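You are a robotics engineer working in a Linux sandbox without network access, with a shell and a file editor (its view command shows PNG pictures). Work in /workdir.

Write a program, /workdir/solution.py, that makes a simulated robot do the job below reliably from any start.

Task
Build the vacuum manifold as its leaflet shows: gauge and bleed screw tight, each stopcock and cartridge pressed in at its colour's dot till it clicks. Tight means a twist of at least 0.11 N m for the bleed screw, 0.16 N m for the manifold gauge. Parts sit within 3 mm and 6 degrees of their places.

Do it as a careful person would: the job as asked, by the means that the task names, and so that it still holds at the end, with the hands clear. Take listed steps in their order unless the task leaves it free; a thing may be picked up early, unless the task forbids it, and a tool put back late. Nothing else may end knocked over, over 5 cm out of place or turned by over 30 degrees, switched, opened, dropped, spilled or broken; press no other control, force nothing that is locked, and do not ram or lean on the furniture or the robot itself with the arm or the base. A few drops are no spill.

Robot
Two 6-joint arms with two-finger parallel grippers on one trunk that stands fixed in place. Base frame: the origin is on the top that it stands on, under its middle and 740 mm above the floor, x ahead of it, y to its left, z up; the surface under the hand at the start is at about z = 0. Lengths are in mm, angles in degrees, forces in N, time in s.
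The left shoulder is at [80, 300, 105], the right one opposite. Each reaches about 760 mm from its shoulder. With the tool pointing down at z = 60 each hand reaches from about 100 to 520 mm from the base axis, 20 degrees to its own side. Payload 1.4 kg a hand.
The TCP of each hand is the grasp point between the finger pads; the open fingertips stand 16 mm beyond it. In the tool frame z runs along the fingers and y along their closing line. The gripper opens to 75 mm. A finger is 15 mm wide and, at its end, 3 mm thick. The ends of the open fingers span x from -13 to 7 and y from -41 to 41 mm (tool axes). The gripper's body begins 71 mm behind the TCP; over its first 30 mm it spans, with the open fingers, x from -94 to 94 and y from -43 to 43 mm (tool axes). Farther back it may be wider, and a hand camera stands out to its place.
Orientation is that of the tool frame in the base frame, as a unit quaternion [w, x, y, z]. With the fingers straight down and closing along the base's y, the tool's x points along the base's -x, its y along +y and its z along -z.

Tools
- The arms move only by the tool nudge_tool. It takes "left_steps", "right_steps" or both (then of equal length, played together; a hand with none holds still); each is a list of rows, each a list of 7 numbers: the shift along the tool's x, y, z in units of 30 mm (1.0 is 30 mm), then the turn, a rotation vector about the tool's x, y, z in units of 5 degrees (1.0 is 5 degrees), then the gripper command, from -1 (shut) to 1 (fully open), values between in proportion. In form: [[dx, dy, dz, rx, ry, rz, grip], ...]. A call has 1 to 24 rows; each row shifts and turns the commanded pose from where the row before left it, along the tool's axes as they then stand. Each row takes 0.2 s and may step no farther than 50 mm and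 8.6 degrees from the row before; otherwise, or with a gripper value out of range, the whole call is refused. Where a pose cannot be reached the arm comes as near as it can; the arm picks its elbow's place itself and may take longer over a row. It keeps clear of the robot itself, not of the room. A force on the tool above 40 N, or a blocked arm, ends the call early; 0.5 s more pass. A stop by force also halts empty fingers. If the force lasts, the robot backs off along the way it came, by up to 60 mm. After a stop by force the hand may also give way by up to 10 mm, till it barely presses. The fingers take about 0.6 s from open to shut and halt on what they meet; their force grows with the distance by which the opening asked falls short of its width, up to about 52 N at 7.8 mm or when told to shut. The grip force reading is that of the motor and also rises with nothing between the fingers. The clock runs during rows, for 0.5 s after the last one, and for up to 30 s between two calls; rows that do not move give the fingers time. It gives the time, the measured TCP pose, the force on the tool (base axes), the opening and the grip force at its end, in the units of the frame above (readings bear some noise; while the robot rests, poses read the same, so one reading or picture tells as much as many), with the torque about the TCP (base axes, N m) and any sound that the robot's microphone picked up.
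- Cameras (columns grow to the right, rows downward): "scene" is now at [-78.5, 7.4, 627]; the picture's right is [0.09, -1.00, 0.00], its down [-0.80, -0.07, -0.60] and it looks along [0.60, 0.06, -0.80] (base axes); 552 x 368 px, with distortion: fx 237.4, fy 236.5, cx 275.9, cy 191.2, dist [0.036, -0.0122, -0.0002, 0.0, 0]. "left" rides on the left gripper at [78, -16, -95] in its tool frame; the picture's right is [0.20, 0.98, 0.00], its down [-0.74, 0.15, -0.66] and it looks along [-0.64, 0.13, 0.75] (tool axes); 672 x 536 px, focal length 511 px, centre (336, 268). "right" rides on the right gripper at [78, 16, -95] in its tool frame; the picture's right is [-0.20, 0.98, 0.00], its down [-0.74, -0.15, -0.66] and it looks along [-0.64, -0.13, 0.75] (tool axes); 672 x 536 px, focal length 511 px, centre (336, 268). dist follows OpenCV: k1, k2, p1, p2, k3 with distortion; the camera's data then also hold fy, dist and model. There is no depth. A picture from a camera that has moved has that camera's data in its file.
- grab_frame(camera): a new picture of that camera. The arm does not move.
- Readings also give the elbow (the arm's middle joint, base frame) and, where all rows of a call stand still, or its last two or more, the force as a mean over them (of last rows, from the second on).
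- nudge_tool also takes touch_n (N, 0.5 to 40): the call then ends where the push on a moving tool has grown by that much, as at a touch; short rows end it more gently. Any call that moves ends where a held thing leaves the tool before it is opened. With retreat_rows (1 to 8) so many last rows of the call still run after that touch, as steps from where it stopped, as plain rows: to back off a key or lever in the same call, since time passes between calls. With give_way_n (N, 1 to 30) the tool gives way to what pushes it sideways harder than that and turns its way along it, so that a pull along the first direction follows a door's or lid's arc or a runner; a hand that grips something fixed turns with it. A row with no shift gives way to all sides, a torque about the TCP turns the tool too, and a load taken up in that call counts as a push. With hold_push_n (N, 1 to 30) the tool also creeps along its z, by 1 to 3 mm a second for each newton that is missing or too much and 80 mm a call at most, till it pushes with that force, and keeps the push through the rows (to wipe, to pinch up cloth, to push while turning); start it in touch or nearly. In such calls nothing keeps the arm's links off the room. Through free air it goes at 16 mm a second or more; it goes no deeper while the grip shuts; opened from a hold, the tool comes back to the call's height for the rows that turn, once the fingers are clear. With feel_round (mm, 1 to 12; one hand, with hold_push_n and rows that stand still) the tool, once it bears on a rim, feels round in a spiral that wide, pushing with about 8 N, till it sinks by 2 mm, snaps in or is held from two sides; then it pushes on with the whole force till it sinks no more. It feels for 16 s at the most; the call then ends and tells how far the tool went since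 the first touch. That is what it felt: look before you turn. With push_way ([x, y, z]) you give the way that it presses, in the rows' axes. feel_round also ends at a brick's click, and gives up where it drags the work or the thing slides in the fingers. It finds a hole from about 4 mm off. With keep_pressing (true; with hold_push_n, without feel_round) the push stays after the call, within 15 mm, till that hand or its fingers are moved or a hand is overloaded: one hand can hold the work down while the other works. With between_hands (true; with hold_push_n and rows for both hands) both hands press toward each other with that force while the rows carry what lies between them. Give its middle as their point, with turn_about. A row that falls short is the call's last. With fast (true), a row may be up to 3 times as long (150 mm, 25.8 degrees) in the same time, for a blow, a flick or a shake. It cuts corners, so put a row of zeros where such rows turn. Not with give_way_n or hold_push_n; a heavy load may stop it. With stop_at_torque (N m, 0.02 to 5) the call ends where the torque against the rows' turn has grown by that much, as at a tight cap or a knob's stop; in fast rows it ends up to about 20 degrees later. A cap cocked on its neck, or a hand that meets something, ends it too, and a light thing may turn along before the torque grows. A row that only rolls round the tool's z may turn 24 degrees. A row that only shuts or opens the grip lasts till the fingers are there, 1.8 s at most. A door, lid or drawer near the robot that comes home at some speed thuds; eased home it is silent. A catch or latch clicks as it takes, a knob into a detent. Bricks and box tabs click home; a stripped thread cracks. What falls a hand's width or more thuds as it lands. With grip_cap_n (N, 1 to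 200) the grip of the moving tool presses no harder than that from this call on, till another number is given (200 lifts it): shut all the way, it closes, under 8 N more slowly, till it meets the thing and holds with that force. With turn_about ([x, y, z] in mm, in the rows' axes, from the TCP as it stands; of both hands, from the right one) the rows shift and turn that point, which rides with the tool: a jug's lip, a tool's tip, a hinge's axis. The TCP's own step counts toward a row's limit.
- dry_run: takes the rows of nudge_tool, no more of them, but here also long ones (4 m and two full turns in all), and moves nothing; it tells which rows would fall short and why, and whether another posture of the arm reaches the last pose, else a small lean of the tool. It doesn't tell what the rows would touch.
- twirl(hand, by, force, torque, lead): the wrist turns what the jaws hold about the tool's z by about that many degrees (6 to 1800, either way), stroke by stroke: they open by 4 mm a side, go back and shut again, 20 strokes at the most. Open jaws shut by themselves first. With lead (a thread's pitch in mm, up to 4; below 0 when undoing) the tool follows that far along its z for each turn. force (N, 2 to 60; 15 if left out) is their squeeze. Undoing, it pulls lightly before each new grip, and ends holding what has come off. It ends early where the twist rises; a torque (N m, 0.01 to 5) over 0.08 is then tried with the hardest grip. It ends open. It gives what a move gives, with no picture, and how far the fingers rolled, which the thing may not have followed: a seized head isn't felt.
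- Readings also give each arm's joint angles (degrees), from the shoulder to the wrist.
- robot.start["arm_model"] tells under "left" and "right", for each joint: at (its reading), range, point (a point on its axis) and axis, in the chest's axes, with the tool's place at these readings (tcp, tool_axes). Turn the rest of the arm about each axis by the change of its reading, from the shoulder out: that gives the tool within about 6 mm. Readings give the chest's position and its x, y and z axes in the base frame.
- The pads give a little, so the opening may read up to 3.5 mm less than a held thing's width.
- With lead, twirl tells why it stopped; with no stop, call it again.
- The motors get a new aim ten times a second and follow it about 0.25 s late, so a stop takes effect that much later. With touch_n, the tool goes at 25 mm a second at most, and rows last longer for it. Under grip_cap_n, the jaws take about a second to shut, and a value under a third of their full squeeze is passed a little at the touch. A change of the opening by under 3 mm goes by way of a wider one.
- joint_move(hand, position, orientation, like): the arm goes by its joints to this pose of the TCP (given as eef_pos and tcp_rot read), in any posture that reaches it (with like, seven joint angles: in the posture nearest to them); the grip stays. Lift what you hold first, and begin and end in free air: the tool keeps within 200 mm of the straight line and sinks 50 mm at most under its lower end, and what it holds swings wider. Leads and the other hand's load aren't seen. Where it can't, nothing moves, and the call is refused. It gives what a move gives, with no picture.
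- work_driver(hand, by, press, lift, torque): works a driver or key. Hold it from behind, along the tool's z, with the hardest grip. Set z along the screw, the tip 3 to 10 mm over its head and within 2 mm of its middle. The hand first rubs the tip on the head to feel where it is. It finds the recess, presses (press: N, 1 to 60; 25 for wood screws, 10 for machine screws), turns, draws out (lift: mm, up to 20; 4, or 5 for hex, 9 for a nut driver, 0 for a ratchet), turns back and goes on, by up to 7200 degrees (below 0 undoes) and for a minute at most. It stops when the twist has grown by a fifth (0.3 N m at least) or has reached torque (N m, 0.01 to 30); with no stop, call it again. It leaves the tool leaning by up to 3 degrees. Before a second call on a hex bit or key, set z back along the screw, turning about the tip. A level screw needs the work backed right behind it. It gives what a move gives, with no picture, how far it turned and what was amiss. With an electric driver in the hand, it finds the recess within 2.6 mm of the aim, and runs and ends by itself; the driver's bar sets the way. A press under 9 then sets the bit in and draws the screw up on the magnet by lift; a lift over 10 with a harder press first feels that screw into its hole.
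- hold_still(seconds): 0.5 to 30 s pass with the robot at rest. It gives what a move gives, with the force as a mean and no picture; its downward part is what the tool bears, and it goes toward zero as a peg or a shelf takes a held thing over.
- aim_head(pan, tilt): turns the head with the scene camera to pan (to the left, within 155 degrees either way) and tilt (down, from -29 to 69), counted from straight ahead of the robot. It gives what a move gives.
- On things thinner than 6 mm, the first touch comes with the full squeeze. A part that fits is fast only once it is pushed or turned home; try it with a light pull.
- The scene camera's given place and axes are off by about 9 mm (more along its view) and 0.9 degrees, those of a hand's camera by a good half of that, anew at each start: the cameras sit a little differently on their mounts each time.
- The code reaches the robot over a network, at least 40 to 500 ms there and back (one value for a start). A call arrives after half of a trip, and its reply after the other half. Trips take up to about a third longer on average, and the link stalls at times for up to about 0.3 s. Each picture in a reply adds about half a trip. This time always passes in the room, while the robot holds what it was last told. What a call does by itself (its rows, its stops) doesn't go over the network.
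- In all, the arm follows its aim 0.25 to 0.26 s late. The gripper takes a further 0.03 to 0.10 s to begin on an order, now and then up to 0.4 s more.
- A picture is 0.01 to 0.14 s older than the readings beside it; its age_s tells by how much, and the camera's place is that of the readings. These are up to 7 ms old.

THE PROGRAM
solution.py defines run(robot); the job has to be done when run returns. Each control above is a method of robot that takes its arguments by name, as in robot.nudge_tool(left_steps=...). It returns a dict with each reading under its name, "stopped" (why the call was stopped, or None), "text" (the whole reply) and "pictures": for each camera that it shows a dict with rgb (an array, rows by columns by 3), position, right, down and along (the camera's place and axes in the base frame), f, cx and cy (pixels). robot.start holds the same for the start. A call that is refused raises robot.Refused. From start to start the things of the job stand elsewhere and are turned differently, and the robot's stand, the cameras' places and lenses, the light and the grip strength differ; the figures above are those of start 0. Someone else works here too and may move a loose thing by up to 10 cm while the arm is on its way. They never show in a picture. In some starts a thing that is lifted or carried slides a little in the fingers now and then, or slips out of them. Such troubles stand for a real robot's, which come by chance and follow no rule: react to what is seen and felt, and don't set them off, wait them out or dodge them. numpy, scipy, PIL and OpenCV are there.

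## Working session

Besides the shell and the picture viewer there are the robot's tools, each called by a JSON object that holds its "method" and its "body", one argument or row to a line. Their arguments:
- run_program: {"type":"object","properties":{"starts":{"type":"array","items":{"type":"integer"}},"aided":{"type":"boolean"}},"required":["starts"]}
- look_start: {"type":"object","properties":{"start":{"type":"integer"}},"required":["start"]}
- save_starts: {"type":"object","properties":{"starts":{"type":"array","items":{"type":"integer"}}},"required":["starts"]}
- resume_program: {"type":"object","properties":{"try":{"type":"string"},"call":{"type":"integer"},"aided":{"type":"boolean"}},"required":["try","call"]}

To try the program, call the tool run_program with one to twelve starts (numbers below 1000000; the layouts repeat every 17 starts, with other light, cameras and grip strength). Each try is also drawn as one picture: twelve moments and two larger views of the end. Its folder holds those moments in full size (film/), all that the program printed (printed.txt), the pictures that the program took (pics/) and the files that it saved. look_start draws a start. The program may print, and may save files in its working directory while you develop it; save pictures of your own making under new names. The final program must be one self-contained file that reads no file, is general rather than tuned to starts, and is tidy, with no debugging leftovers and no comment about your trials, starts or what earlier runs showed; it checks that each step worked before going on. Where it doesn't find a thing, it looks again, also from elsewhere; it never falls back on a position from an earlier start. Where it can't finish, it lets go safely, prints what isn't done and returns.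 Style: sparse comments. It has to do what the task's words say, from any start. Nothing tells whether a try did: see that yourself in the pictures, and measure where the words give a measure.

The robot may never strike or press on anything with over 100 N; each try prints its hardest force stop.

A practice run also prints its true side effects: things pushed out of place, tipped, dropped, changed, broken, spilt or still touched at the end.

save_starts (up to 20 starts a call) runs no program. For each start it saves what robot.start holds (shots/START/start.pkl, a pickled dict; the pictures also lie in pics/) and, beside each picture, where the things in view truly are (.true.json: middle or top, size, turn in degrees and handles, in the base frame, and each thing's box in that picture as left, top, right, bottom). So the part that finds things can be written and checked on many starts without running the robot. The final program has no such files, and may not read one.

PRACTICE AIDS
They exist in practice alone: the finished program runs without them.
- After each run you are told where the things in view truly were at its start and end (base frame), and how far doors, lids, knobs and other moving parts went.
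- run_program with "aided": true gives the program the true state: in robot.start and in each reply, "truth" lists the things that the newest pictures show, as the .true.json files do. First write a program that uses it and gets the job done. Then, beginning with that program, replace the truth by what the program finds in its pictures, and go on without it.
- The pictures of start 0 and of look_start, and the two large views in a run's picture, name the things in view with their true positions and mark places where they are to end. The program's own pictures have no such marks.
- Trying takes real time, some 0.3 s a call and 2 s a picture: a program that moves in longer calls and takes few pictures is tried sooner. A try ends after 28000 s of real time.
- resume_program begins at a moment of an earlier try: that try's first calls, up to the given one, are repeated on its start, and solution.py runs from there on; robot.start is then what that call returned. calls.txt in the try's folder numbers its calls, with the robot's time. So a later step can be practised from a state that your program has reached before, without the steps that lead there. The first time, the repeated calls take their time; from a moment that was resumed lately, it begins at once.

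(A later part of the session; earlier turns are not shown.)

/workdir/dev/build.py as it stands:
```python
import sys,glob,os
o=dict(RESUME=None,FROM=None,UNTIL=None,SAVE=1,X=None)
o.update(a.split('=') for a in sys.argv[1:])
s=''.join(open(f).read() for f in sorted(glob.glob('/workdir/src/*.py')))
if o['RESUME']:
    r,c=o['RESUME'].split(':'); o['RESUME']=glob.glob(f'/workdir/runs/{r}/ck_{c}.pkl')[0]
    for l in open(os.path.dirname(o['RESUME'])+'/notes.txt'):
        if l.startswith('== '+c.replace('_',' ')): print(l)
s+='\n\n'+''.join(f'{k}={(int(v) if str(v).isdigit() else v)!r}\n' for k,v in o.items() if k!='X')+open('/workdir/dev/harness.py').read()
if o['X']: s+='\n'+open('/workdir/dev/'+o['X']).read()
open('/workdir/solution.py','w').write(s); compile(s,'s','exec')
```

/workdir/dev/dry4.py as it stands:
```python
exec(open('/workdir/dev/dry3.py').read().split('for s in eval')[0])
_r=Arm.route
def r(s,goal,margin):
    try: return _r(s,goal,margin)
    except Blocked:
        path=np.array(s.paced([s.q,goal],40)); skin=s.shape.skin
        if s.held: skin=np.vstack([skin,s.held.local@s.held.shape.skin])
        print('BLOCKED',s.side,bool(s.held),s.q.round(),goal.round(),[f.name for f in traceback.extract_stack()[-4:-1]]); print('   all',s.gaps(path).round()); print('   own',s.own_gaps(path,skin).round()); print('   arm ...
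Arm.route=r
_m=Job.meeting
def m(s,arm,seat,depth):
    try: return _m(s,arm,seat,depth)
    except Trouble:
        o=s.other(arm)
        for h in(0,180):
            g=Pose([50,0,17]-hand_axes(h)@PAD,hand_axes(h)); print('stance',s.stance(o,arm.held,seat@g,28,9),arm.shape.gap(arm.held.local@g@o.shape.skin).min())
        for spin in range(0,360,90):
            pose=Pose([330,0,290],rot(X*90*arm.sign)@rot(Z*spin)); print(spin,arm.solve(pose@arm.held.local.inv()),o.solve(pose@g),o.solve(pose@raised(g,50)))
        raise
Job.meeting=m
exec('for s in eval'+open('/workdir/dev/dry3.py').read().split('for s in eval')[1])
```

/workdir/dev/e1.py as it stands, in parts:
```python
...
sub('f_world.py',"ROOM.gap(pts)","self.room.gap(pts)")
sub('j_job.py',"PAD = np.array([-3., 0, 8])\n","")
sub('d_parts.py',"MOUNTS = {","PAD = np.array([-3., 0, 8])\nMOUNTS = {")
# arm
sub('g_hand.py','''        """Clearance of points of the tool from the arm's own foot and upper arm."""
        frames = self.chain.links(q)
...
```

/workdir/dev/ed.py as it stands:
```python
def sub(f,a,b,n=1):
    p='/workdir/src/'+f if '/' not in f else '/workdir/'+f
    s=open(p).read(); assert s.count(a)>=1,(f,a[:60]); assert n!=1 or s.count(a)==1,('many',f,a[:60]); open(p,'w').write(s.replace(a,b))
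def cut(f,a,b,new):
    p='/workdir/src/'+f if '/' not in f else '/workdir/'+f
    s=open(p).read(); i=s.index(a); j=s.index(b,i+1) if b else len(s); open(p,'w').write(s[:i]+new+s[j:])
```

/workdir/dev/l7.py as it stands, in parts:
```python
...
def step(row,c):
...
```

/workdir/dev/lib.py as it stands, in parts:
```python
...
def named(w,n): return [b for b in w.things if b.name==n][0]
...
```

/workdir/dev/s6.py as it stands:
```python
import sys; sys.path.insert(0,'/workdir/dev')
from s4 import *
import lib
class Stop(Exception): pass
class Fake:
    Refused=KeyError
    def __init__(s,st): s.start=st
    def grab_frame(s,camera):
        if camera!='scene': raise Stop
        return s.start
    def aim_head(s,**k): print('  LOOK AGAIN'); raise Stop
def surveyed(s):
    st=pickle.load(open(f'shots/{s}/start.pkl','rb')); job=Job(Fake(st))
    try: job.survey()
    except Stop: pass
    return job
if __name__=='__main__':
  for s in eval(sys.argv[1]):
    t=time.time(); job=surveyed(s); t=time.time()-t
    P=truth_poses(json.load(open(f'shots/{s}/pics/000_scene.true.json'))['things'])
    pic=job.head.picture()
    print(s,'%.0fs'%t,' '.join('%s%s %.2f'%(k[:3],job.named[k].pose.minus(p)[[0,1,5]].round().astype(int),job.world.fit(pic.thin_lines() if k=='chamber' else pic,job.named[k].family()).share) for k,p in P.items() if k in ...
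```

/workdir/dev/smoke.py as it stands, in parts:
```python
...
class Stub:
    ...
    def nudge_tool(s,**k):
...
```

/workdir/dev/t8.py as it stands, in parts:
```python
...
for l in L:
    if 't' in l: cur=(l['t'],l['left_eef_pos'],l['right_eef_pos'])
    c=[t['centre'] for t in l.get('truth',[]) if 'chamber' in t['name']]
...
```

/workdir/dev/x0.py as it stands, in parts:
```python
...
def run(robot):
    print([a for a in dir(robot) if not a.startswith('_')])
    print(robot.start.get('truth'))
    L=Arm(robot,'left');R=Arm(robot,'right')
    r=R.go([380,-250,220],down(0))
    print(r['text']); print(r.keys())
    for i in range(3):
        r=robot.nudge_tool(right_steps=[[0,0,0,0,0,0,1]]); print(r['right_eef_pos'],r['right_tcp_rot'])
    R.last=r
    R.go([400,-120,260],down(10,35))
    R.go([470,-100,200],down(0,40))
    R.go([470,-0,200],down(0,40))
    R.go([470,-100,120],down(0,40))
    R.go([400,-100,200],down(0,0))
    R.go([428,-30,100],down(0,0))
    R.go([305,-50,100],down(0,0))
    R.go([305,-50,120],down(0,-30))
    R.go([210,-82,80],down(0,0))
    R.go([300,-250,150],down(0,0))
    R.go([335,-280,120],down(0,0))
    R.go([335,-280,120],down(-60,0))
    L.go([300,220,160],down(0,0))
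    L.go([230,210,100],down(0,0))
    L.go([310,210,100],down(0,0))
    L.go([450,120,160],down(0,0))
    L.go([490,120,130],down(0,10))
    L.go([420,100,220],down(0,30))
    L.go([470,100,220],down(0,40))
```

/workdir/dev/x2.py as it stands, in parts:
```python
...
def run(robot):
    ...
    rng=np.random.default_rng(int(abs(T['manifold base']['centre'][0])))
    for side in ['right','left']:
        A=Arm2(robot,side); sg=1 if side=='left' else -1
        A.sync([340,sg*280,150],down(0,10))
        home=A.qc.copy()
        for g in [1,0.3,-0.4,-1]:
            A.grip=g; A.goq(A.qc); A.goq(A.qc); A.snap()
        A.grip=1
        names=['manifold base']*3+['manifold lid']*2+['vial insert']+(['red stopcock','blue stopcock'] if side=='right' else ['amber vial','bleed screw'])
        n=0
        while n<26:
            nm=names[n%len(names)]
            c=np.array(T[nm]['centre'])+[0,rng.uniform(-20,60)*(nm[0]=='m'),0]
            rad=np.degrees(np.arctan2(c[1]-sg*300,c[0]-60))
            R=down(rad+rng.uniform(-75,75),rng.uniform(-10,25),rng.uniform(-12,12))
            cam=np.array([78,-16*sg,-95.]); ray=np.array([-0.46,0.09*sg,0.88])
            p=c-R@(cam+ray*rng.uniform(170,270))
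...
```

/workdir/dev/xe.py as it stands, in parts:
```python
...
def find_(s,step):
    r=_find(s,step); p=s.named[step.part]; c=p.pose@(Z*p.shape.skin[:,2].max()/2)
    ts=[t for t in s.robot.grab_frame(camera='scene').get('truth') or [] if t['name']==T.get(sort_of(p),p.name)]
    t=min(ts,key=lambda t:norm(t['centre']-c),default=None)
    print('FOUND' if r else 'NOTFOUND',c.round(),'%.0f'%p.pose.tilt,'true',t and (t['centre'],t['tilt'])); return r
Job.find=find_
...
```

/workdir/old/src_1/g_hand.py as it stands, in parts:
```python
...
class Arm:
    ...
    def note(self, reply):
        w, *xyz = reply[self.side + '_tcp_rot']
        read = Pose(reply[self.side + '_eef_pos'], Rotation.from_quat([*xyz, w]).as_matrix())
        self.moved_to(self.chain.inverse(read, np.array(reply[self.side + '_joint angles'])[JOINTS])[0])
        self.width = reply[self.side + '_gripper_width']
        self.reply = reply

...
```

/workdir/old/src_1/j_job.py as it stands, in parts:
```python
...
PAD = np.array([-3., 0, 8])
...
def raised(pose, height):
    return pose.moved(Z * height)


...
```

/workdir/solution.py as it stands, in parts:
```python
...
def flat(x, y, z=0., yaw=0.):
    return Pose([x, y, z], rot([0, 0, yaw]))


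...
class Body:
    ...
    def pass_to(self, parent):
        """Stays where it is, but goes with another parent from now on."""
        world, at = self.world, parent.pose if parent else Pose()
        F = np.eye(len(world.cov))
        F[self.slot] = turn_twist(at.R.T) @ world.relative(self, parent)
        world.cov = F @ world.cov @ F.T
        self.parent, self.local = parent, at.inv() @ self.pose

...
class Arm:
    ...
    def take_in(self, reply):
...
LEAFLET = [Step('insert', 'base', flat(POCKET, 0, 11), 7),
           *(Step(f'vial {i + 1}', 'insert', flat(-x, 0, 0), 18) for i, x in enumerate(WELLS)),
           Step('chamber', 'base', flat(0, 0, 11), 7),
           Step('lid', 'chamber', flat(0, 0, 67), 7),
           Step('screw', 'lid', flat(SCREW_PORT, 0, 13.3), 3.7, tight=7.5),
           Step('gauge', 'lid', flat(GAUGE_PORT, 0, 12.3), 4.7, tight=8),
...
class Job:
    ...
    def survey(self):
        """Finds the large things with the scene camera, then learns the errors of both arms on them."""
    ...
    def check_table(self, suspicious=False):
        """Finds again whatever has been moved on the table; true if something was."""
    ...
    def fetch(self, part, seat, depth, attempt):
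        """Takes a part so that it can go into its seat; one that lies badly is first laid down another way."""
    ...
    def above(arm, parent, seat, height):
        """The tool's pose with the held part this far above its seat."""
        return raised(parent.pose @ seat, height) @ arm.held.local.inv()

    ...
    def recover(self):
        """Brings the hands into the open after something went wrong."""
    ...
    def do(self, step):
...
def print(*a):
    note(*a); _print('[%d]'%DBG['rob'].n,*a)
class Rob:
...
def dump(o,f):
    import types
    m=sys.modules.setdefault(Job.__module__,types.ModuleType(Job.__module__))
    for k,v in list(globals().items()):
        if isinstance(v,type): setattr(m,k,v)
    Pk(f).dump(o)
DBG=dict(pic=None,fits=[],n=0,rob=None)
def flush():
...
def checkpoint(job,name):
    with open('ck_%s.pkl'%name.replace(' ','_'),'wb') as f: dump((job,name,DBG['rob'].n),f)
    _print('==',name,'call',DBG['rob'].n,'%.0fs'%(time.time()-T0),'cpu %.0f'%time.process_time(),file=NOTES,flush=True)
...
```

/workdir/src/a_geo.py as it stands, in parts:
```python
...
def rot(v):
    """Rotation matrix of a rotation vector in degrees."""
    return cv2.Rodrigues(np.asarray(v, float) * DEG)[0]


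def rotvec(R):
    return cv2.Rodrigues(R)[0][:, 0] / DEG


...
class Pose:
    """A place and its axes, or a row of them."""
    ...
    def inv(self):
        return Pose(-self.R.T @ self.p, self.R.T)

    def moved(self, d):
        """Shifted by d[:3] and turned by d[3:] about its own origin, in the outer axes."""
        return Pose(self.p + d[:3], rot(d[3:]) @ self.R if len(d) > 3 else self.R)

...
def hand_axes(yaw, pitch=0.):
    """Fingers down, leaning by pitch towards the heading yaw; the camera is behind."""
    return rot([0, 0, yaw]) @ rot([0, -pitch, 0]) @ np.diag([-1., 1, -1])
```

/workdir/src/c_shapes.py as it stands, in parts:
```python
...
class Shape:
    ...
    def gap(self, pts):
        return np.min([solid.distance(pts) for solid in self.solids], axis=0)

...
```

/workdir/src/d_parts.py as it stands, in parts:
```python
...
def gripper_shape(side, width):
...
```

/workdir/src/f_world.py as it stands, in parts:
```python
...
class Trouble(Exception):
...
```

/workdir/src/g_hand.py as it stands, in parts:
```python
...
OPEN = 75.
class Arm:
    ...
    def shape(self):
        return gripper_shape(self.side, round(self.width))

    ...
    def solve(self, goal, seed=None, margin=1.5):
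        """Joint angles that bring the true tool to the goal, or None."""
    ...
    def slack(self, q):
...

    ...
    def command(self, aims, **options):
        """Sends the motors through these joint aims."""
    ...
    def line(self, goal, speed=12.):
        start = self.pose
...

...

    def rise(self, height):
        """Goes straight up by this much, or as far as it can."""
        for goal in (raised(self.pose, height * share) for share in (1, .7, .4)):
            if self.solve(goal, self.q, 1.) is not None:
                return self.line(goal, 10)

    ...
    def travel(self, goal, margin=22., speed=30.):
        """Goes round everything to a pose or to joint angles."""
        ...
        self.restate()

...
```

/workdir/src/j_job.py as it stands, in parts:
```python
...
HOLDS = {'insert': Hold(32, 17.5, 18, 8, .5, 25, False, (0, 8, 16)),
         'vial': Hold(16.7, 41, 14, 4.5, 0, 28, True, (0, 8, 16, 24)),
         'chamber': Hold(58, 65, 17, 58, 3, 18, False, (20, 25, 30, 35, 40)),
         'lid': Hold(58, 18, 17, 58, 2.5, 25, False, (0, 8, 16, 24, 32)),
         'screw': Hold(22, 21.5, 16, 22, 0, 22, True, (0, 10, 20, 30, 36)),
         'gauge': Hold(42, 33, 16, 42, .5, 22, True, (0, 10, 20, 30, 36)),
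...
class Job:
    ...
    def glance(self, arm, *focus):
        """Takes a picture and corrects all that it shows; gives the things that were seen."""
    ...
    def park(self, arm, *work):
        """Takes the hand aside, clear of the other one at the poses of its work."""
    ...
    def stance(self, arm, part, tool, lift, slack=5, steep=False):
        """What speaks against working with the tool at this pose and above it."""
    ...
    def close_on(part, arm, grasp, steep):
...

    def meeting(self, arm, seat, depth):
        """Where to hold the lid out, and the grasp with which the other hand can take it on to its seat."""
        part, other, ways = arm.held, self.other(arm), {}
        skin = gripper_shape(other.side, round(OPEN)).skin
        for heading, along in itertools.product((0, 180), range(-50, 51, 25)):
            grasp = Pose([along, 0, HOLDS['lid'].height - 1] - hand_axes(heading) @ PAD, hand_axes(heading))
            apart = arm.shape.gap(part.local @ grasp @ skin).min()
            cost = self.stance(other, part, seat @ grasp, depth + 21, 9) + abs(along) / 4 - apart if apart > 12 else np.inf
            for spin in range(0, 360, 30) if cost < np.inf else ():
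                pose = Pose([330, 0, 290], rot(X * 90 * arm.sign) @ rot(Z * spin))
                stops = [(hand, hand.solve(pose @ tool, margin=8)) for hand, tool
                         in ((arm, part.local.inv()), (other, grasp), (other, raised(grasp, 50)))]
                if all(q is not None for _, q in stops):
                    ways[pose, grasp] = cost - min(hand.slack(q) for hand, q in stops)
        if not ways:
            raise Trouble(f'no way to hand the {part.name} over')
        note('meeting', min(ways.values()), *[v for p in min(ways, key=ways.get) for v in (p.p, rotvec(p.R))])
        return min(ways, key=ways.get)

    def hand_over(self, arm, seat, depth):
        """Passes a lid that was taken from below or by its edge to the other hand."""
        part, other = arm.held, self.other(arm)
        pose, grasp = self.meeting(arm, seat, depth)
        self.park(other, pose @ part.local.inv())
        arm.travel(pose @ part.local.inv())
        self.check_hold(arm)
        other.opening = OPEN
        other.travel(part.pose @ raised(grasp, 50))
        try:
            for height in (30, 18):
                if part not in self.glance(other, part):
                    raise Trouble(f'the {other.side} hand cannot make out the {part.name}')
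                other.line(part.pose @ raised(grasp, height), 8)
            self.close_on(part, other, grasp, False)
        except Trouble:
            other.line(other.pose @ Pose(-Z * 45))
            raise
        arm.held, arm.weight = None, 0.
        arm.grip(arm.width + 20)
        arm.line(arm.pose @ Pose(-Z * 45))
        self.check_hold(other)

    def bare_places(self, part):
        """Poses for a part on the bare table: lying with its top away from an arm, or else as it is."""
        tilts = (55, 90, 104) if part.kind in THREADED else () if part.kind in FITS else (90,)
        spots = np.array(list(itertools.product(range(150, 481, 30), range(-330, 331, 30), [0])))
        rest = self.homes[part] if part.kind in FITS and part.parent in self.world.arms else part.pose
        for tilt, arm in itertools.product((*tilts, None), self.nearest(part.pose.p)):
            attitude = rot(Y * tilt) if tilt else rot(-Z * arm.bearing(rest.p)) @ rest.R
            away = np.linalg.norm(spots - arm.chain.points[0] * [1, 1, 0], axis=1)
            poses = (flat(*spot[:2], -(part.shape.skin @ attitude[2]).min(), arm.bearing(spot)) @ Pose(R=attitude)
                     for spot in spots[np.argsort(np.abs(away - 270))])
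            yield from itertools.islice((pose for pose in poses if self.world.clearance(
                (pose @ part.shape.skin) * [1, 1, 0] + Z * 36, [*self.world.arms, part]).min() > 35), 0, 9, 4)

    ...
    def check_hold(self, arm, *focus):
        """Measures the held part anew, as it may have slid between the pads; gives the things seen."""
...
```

```bash
cd /workdir; cat > /tmp/e.py <<'E'
import sys; sys.path.insert(0,'/workdir/dev')
from ed import *
J='j_job.py'
cut(J,'    def meeting(self','    def bare_places(self','''    def meeting(self, arm, seat, depth):
        """Where to hold the lid out, and the grasp with which the other hand can take it on to its seat."""
        part, other, ways = arm.held, self.other(arm), {}
        skin = gripper_shape(other.side, round(OPEN)).skin
        for heading, pitch, along in itertools.product((0, 180), (0, 8, 16, 24), (-45, 0, 45)):
            R = hand_axes(heading, pitch)
            grasp = Pose([along, 0, HOLDS['lid'].height - 1] - R @ PAD, R)
            apart = min(arm.shape.gap(part.local @ grasp @ skin).min(), 30)
            cost = self.stance(other, part, seat @ grasp, depth + 21, 9) + abs(along) / 4 - apart if apart > 12 else np.inf
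            for spin in range(0, 360, 45) if cost < np.inf else ():
                pose = Pose([330, 0, 280], rot(X * 90 * arm.sign) @ rot(Z * spin))
                stops = [(hand, hand.solve(pose @ tool, margin=6)) for hand, tool
                         in ((arm, part.local.inv()), (other, grasp), (other, raised(grasp, 45)))]
                if all(q is not None for _, q in stops):
                    ways[pose, grasp] = cost + pitch / 3 - min(hand.slack(q) for hand, q in stops)
        if not ways:
            raise Trouble(f'no way to hand the {part.name} over')
        note('meeting', min(ways.values()), *[v for p in min(ways, key=ways.get) for v in (p.p, rotvec(p.R))])
        return min(ways, key=ways.get)

    def hand_over(self, arm, seat, depth):
        """Passes a lid that was taken from below to the other hand."""
        part, other = arm.held, self.other(arm)
        pose, grasp = self.meeting(arm, seat, depth)
        self.park(other, pose @ part.local.inv())
        if arm.pose.p[2] < 150:
            arm.travel(arm.q - [0, 20, 0, 0, 0, 0])
        arm.travel(pose @ part.local.inv())
        self.check_hold(arm)
        other.opening = OPEN
        other.travel(part.pose @ raised(grasp, 45))
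        try:
            for height in (40, 30, 18):
                other.line(part.pose @ raised(grasp, height), 8)
                if part not in self.glance(other, part):
                    raise Trouble(f'the {other.side} hand cannot make out the {part.name}')
            self.close_on(part, other, grasp, False)
        except Trouble:
            other.rise(45, -other.pose.R[:, 2])
            raise
        arm.held, arm.weight, arm.way, arm.opening = None, 0., np.zeros(6), OPEN
        arm.command([arm.q] * 3)
        arm.rise(45, -arm.pose.R[:, 2])
        self.check_hold(other)

''')
sub('g_hand.py','''    def rise(self, height):
        """Goes straight up by this much, or as far as it can."""
        for goal in (raised(self.pose, height * share) for share in (1, .7, .4)):''','''    def rise(self, height, up=Z):
        """Goes straight up by this much, or as far as it can."""
        for goal in (self.pose.moved(up * height * share) for share in (1, .7, .4)):''')
E
python /tmp/e.py; (V=1 OMP_NUM_THREADS=1 python dev/dry4.py "range(0,8)" back nearback > /tmp/a.txt 2>&1 &  V=1 OMP_NUM_THREADS=1 python dev/dry4.py "range(8,17)" back nearback > /tmp/b.txt 2>&1; wait); cat /tmp/a.txt /tmp/b.txt | grep -v "plan\|route [0-9]* [0-9]" | cut -c1-160
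```

```text
     meeting -28.040435727272992 [330.   0. 280.] [-90.   0.   0.] [39.01  0.   23.09] [  0. 156.   0.]
0 back 2s li:r173
     meeting -28.432862338947803 [330.   0. 280.] [   0.   -127.28  127.28] [-39.91  -0.    23.86] [178.25  -0.   -25.05]
     route 85 -0.40671192482369634
0 nearback 3s li:l180
     meeting -30.90907177767261 [330.   0. 280.] [-90.   0.   0.] [39.01  0.   23.09] [  0. 156.   0.]
1 back 1s li:r173
     meeting -28.893635836478335 [330.   0. 280.] [   0.   -127.28  127.28] [-39.91  -0.    23.86] [178.25  -0.   -25.05]
1 nearback 3s li:l180
     meeting -33.65032793256363 [330.   0. 280.] [-90.   0.   0.] [39.91  0.   23.86] [  0. 164.   0.]
     route 57 -0.5463524821351164
2 back 2s li:r180
     meeting -33.646477588668276 [330.   0. 280.] [-90.   0.   0.] [39.91  0.   23.86] [  0. 164.   0.]
2 nearback 3s li:r180
     meeting -27.937313508733503 [330.   0. 280.] [-90.   0.   0.] [39.91  0.   23.86] [  0. 164.   0.]
3 back 1s li:r180
     meeting -27.934124422013742 [330.   0. 280.] [-90.   0.   0.] [39.91  0.   23.86] [  0. 164.   0.]
     route 65 -1.9459222180780102
3 nearback 2s li:r180
     meeting -30.407391999455594 [330.   0. 280.] [-90.   0.   0.] [39.91  0.   23.86] [  0. 164.   0.]
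     route 32 -0.340121400011256
4 back 2s li:r180
     meeting -23.165355492546432 [330.   0. 280.] [   0.   -127.28  127.28] [49.08 -0.   24.5 ] [179.56  -0.   -12.56]
     route 39 -1.1605483537959138
4 nearback 2s li:lf173
     meeting -21.58219855305155 [330.   0. 280.] [   0.   -127.28  127.28] [49.08 -0.   24.5 ] [179.56  -0.   -12.56]
5 back 1s li:lf166
     meeting -30.937321800784037 [330.   0. 280.] [-90.   0.   0.] [39.91  0.   23.86] [  0. 164.   0.]
5 nearback 2s li:r180
     meeting -17.143935501583826 [330.   0. 280.] [   0.   -127.28  127.28] [49.08 -0.   24.5 ] [179.56  -0.   -12.56]
6 back 1s li:lf166
     route 27 -0.8033368085061099
     meeting -31.66658289851863 [330.   0. 280.] [-90.   0.   0.] [39.91  0.   23.86] [  0. 164.   0.]
6 nearback 2s li:r180
     meeting -24.65757089983687 [330.   0. 280.] [-90.   0.   0.] [-49.08   0.    24.5 ] [  0. 172.   0.]
7 back 2s li:rf173
     meeting -31.6842581353112 [330.   0. 280.] [   0.   -127.28  127.28] [-39.91  -0.    23.86] [178.25  -0.   -25.05]
     route 145 -9.900209305986838
7 nearback 3s li:l180
     meeting -25.993041607281892 [330.   0. 280.] [-90.   0.   0.] [39.91  0.   23.86] [  0. 164.   0.]
     route 91 -2.719097300367494
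8 back 2s li:rf173
     meeting -27.3931420777609 [330.   0. 280.] [-90.   0.   0.] [39.91  0.   23.86] [  0. 164.   0.]
     route 65 -1.134719872379847
     route 91 -2.718583327251892
8 nearback 3s li:r173
     meeting -33.742116171499426 [330.   0. 280.] [-90.   0.   0.] [39.91  0.   23.86] [  0. 164.   0.]
9 back 1s li:r180
     route 54 -1.488128439490918
     meeting -25.695027271175277 [330.   0. 280.] [   0.   -127.28  127.28] [49.08 -0.   24.5 ] [179.56  -0.   -12.56]
9 nearback 3s li:lf173
     meeting -28.895903583072595 [330.   0. 280.] [   0.   -127.28  127.28] [-39.01  -0.    23.09] [176.07  -0.   -37.42]
10 back 2s li:l173
     route 62 -0.8468673297029312
     meeting -31.063852040717773 [330.   0. 280.] [-90.   0.   0.] [39.91  0.   23.86] [  0. 164.   0.]
10 nearback 3s li:r180
     meeting -31.867224524157532 [330.   0. 280.] [   0.   -127.28  127.28] [-39.91  -0.    23.86] [178.25  -0.   -25.05]
     route 110 -0.9988005724099196
11 back 3s li:l180
     route 63 -1.8537405356360779
     meeting -31.865674409625438 [330.   0. 280.] [   0.   -127.28  127.28] [-39.91  -0.    23.86] [178.25  -0.   -25.05]
     route 52 -1.1729155396771205
     route 138 -0.8782342405537165
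11 nearback 3s li:l180
     meeting -35.19768631209766 [330.   0. 280.] [-90.   0.   0.] [39.91  0.   23.86] [  0. 164.   0.]
12 back 2s li:r180
     route 33 -0.9637019482016491
     meeting -31.87134269622028 [330.   0. 280.] [   0.   -127.28  127.28] [-39.91  -0.    23.86] [178.25  -0.   -25.05]
     route 85 -0.8675448817827203
12 nearback 3s li:l180
     meeting -19.43170375622369 [330.   0. 280.] [   0.   -127.28  127.28] [49.08 -0.   24.5 ] [179.56  -0.   -12.56]
13 back 1s li:lf166
     meeting -27.70952793289 [330.   0. 280.] [-90.   0.   0.] [39.91  0.   23.86] [  0. 164.   0.]
     route 145 -7.828146480853434
     route 69 -1.8739968383713403
13 nearback 3s li:r180
     meeting -30.215762537315978 [330.   0. 280.] [-90.   0.   0.] [39.91  0.   23.86] [  0. 164.   0.]
14 back 1s li:r180
     meeting -31.379613206499055 [330.   0. 280.] [   0.   -127.28  127.28] [-39.91  -0.    23.86] [178.25  -0.   -25.05]
     route 145 -7.678974609254908
14 nearback 3s li:l180
     meeting -30.899936118036518 [330.   0. 280.] [   0.   -127.28  127.28] [-39.01  -0.    23.09] [176.07  -0.   -37.42]
     route 145 -7.824430584030594
15 back 2s li:l173
     meeting -29.996689144640627 [330.   0. 280.] [-90.   0.   0.] [39.91  0.   23.86] [  0. 164.   0.]
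     route 113 -3.3858750402043256
15 nearback 3s li:r180
     meeting -30.762312014692085 [330.   0. 280.] [   0.   -127.28  127.28] [-39.91  -0.    23.86] [178.25  -0.   -25.05]
     route 145 -15.719614561754955
16 back 2s li:l180
     meeting -33.820983125344064 [330.   0. 280.] [-90.   0.   0.] [39.91  0.   23.86] [  0. 164.   0.]
16 nearback 2s li:r180
```

```bash
cd /workdir; cat > dev/xf.py <<'E'
def truth(s,name='manifold lid'):
    ts=[t for t in s.robot.grab_frame(camera='scene').get('truth') or [] if t['name']==name]
    t=ts[0] if ts else s.robot.truth.get(name); B=s.named['base'].pose
    return (B.inv()@np.array(t['centre'])).round(),'tilt',t['tilt'],'yaw',t['yaw']
_find=Job.find; _peek=Job.peek; LIM=[0]
class Enough(Exception): pass
def peek_(s,*a):
    if s.robot.n>LIM[0]: raise Enough()
    return _peek(s,*a)
Job.peek=peek_
def find_(s,step):
    LIM[0]=s.robot.n+55; print('TRUE',*truth(s)); r=_find(s,step); p=s.named[step.part]; c=p.pose@(Z*p.shape.skin[:,2].max()/2)
    print('FOUND' if r else 'NOTFOUND',step.part,(s.named['base'].pose.inv()@c).round(),'%.0f'%p.pose.tilt); return r
Job.find=find_
def run(robot):
    rob=DBG['rob']=Rob(robot)
    rng=np.random.default_rng(int(abs(robot.start['left_eef_pos'][0])*1000+abs(robot.start['right_eef_pos'][2])*10))
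    job=Job(rob); job.survey(); step=LEAFLET[6]; lid,ch=job.named['lid'],job.named['chamber']
    try:
        checkpoint(job,'chamber'); job.do(LEAFLET[5])
        for trial in range(3):
            if rob.n>260: break
            checkpoint(job,'lid%d'%trial)
            if lid.parent: lid.pass_to(None)
            try:
                job.check_table(); job.fetch(lid,ch.pose@step.seat,7,0); arm=lid.parent
                off=flat(rng.uniform(-25,25),rng.uniform(24,68),rng.uniform(27,40),rng.uniform(-4,4))
                goal=job.above(arm,ch,step.seat@off,0)
                if arm.solve(goal) is None: goal=raised(goal,27-off.p[2])
                arm.travel(goal)
                arm.take_in(rob.nudge_tool(**{arm.side+'_steps':[[0,0,0,0,0,0,1]]*3})); print('INDUCED',off.p.round())
                arm.command([arm.aim]*4)
            except Trouble as e: note(e); job.recover()
            job.do(step); print('SEATED',*truth(job))
    except Exception as e:
        note(traceback.format_exc()[-900:]); print('FAILED',repr(e),*truth(job)); checkpoint(job,'end')
    flush(); pickle.dump((rob.log,AIMS,FITLOG),open('log.pkl','wb'))
E
python dev/build.py X=xf.py; python -m pyflakes solution.py 2>&1 | head -5; OMP_NUM_THREADS=1 python dev/dry.py "[3]"
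```

```text
python3.13: No module named pyflakes
3 21s 272 in:l0 v1:l8 v2:l8 v3:l0 v4:l0 ch:r30 li:r0 sc:l20 ga:l30 rs:r28 ys:r20 gs:r10 bs:r10 rc:r28 yc:r20 gc:r20 bc:r20
```

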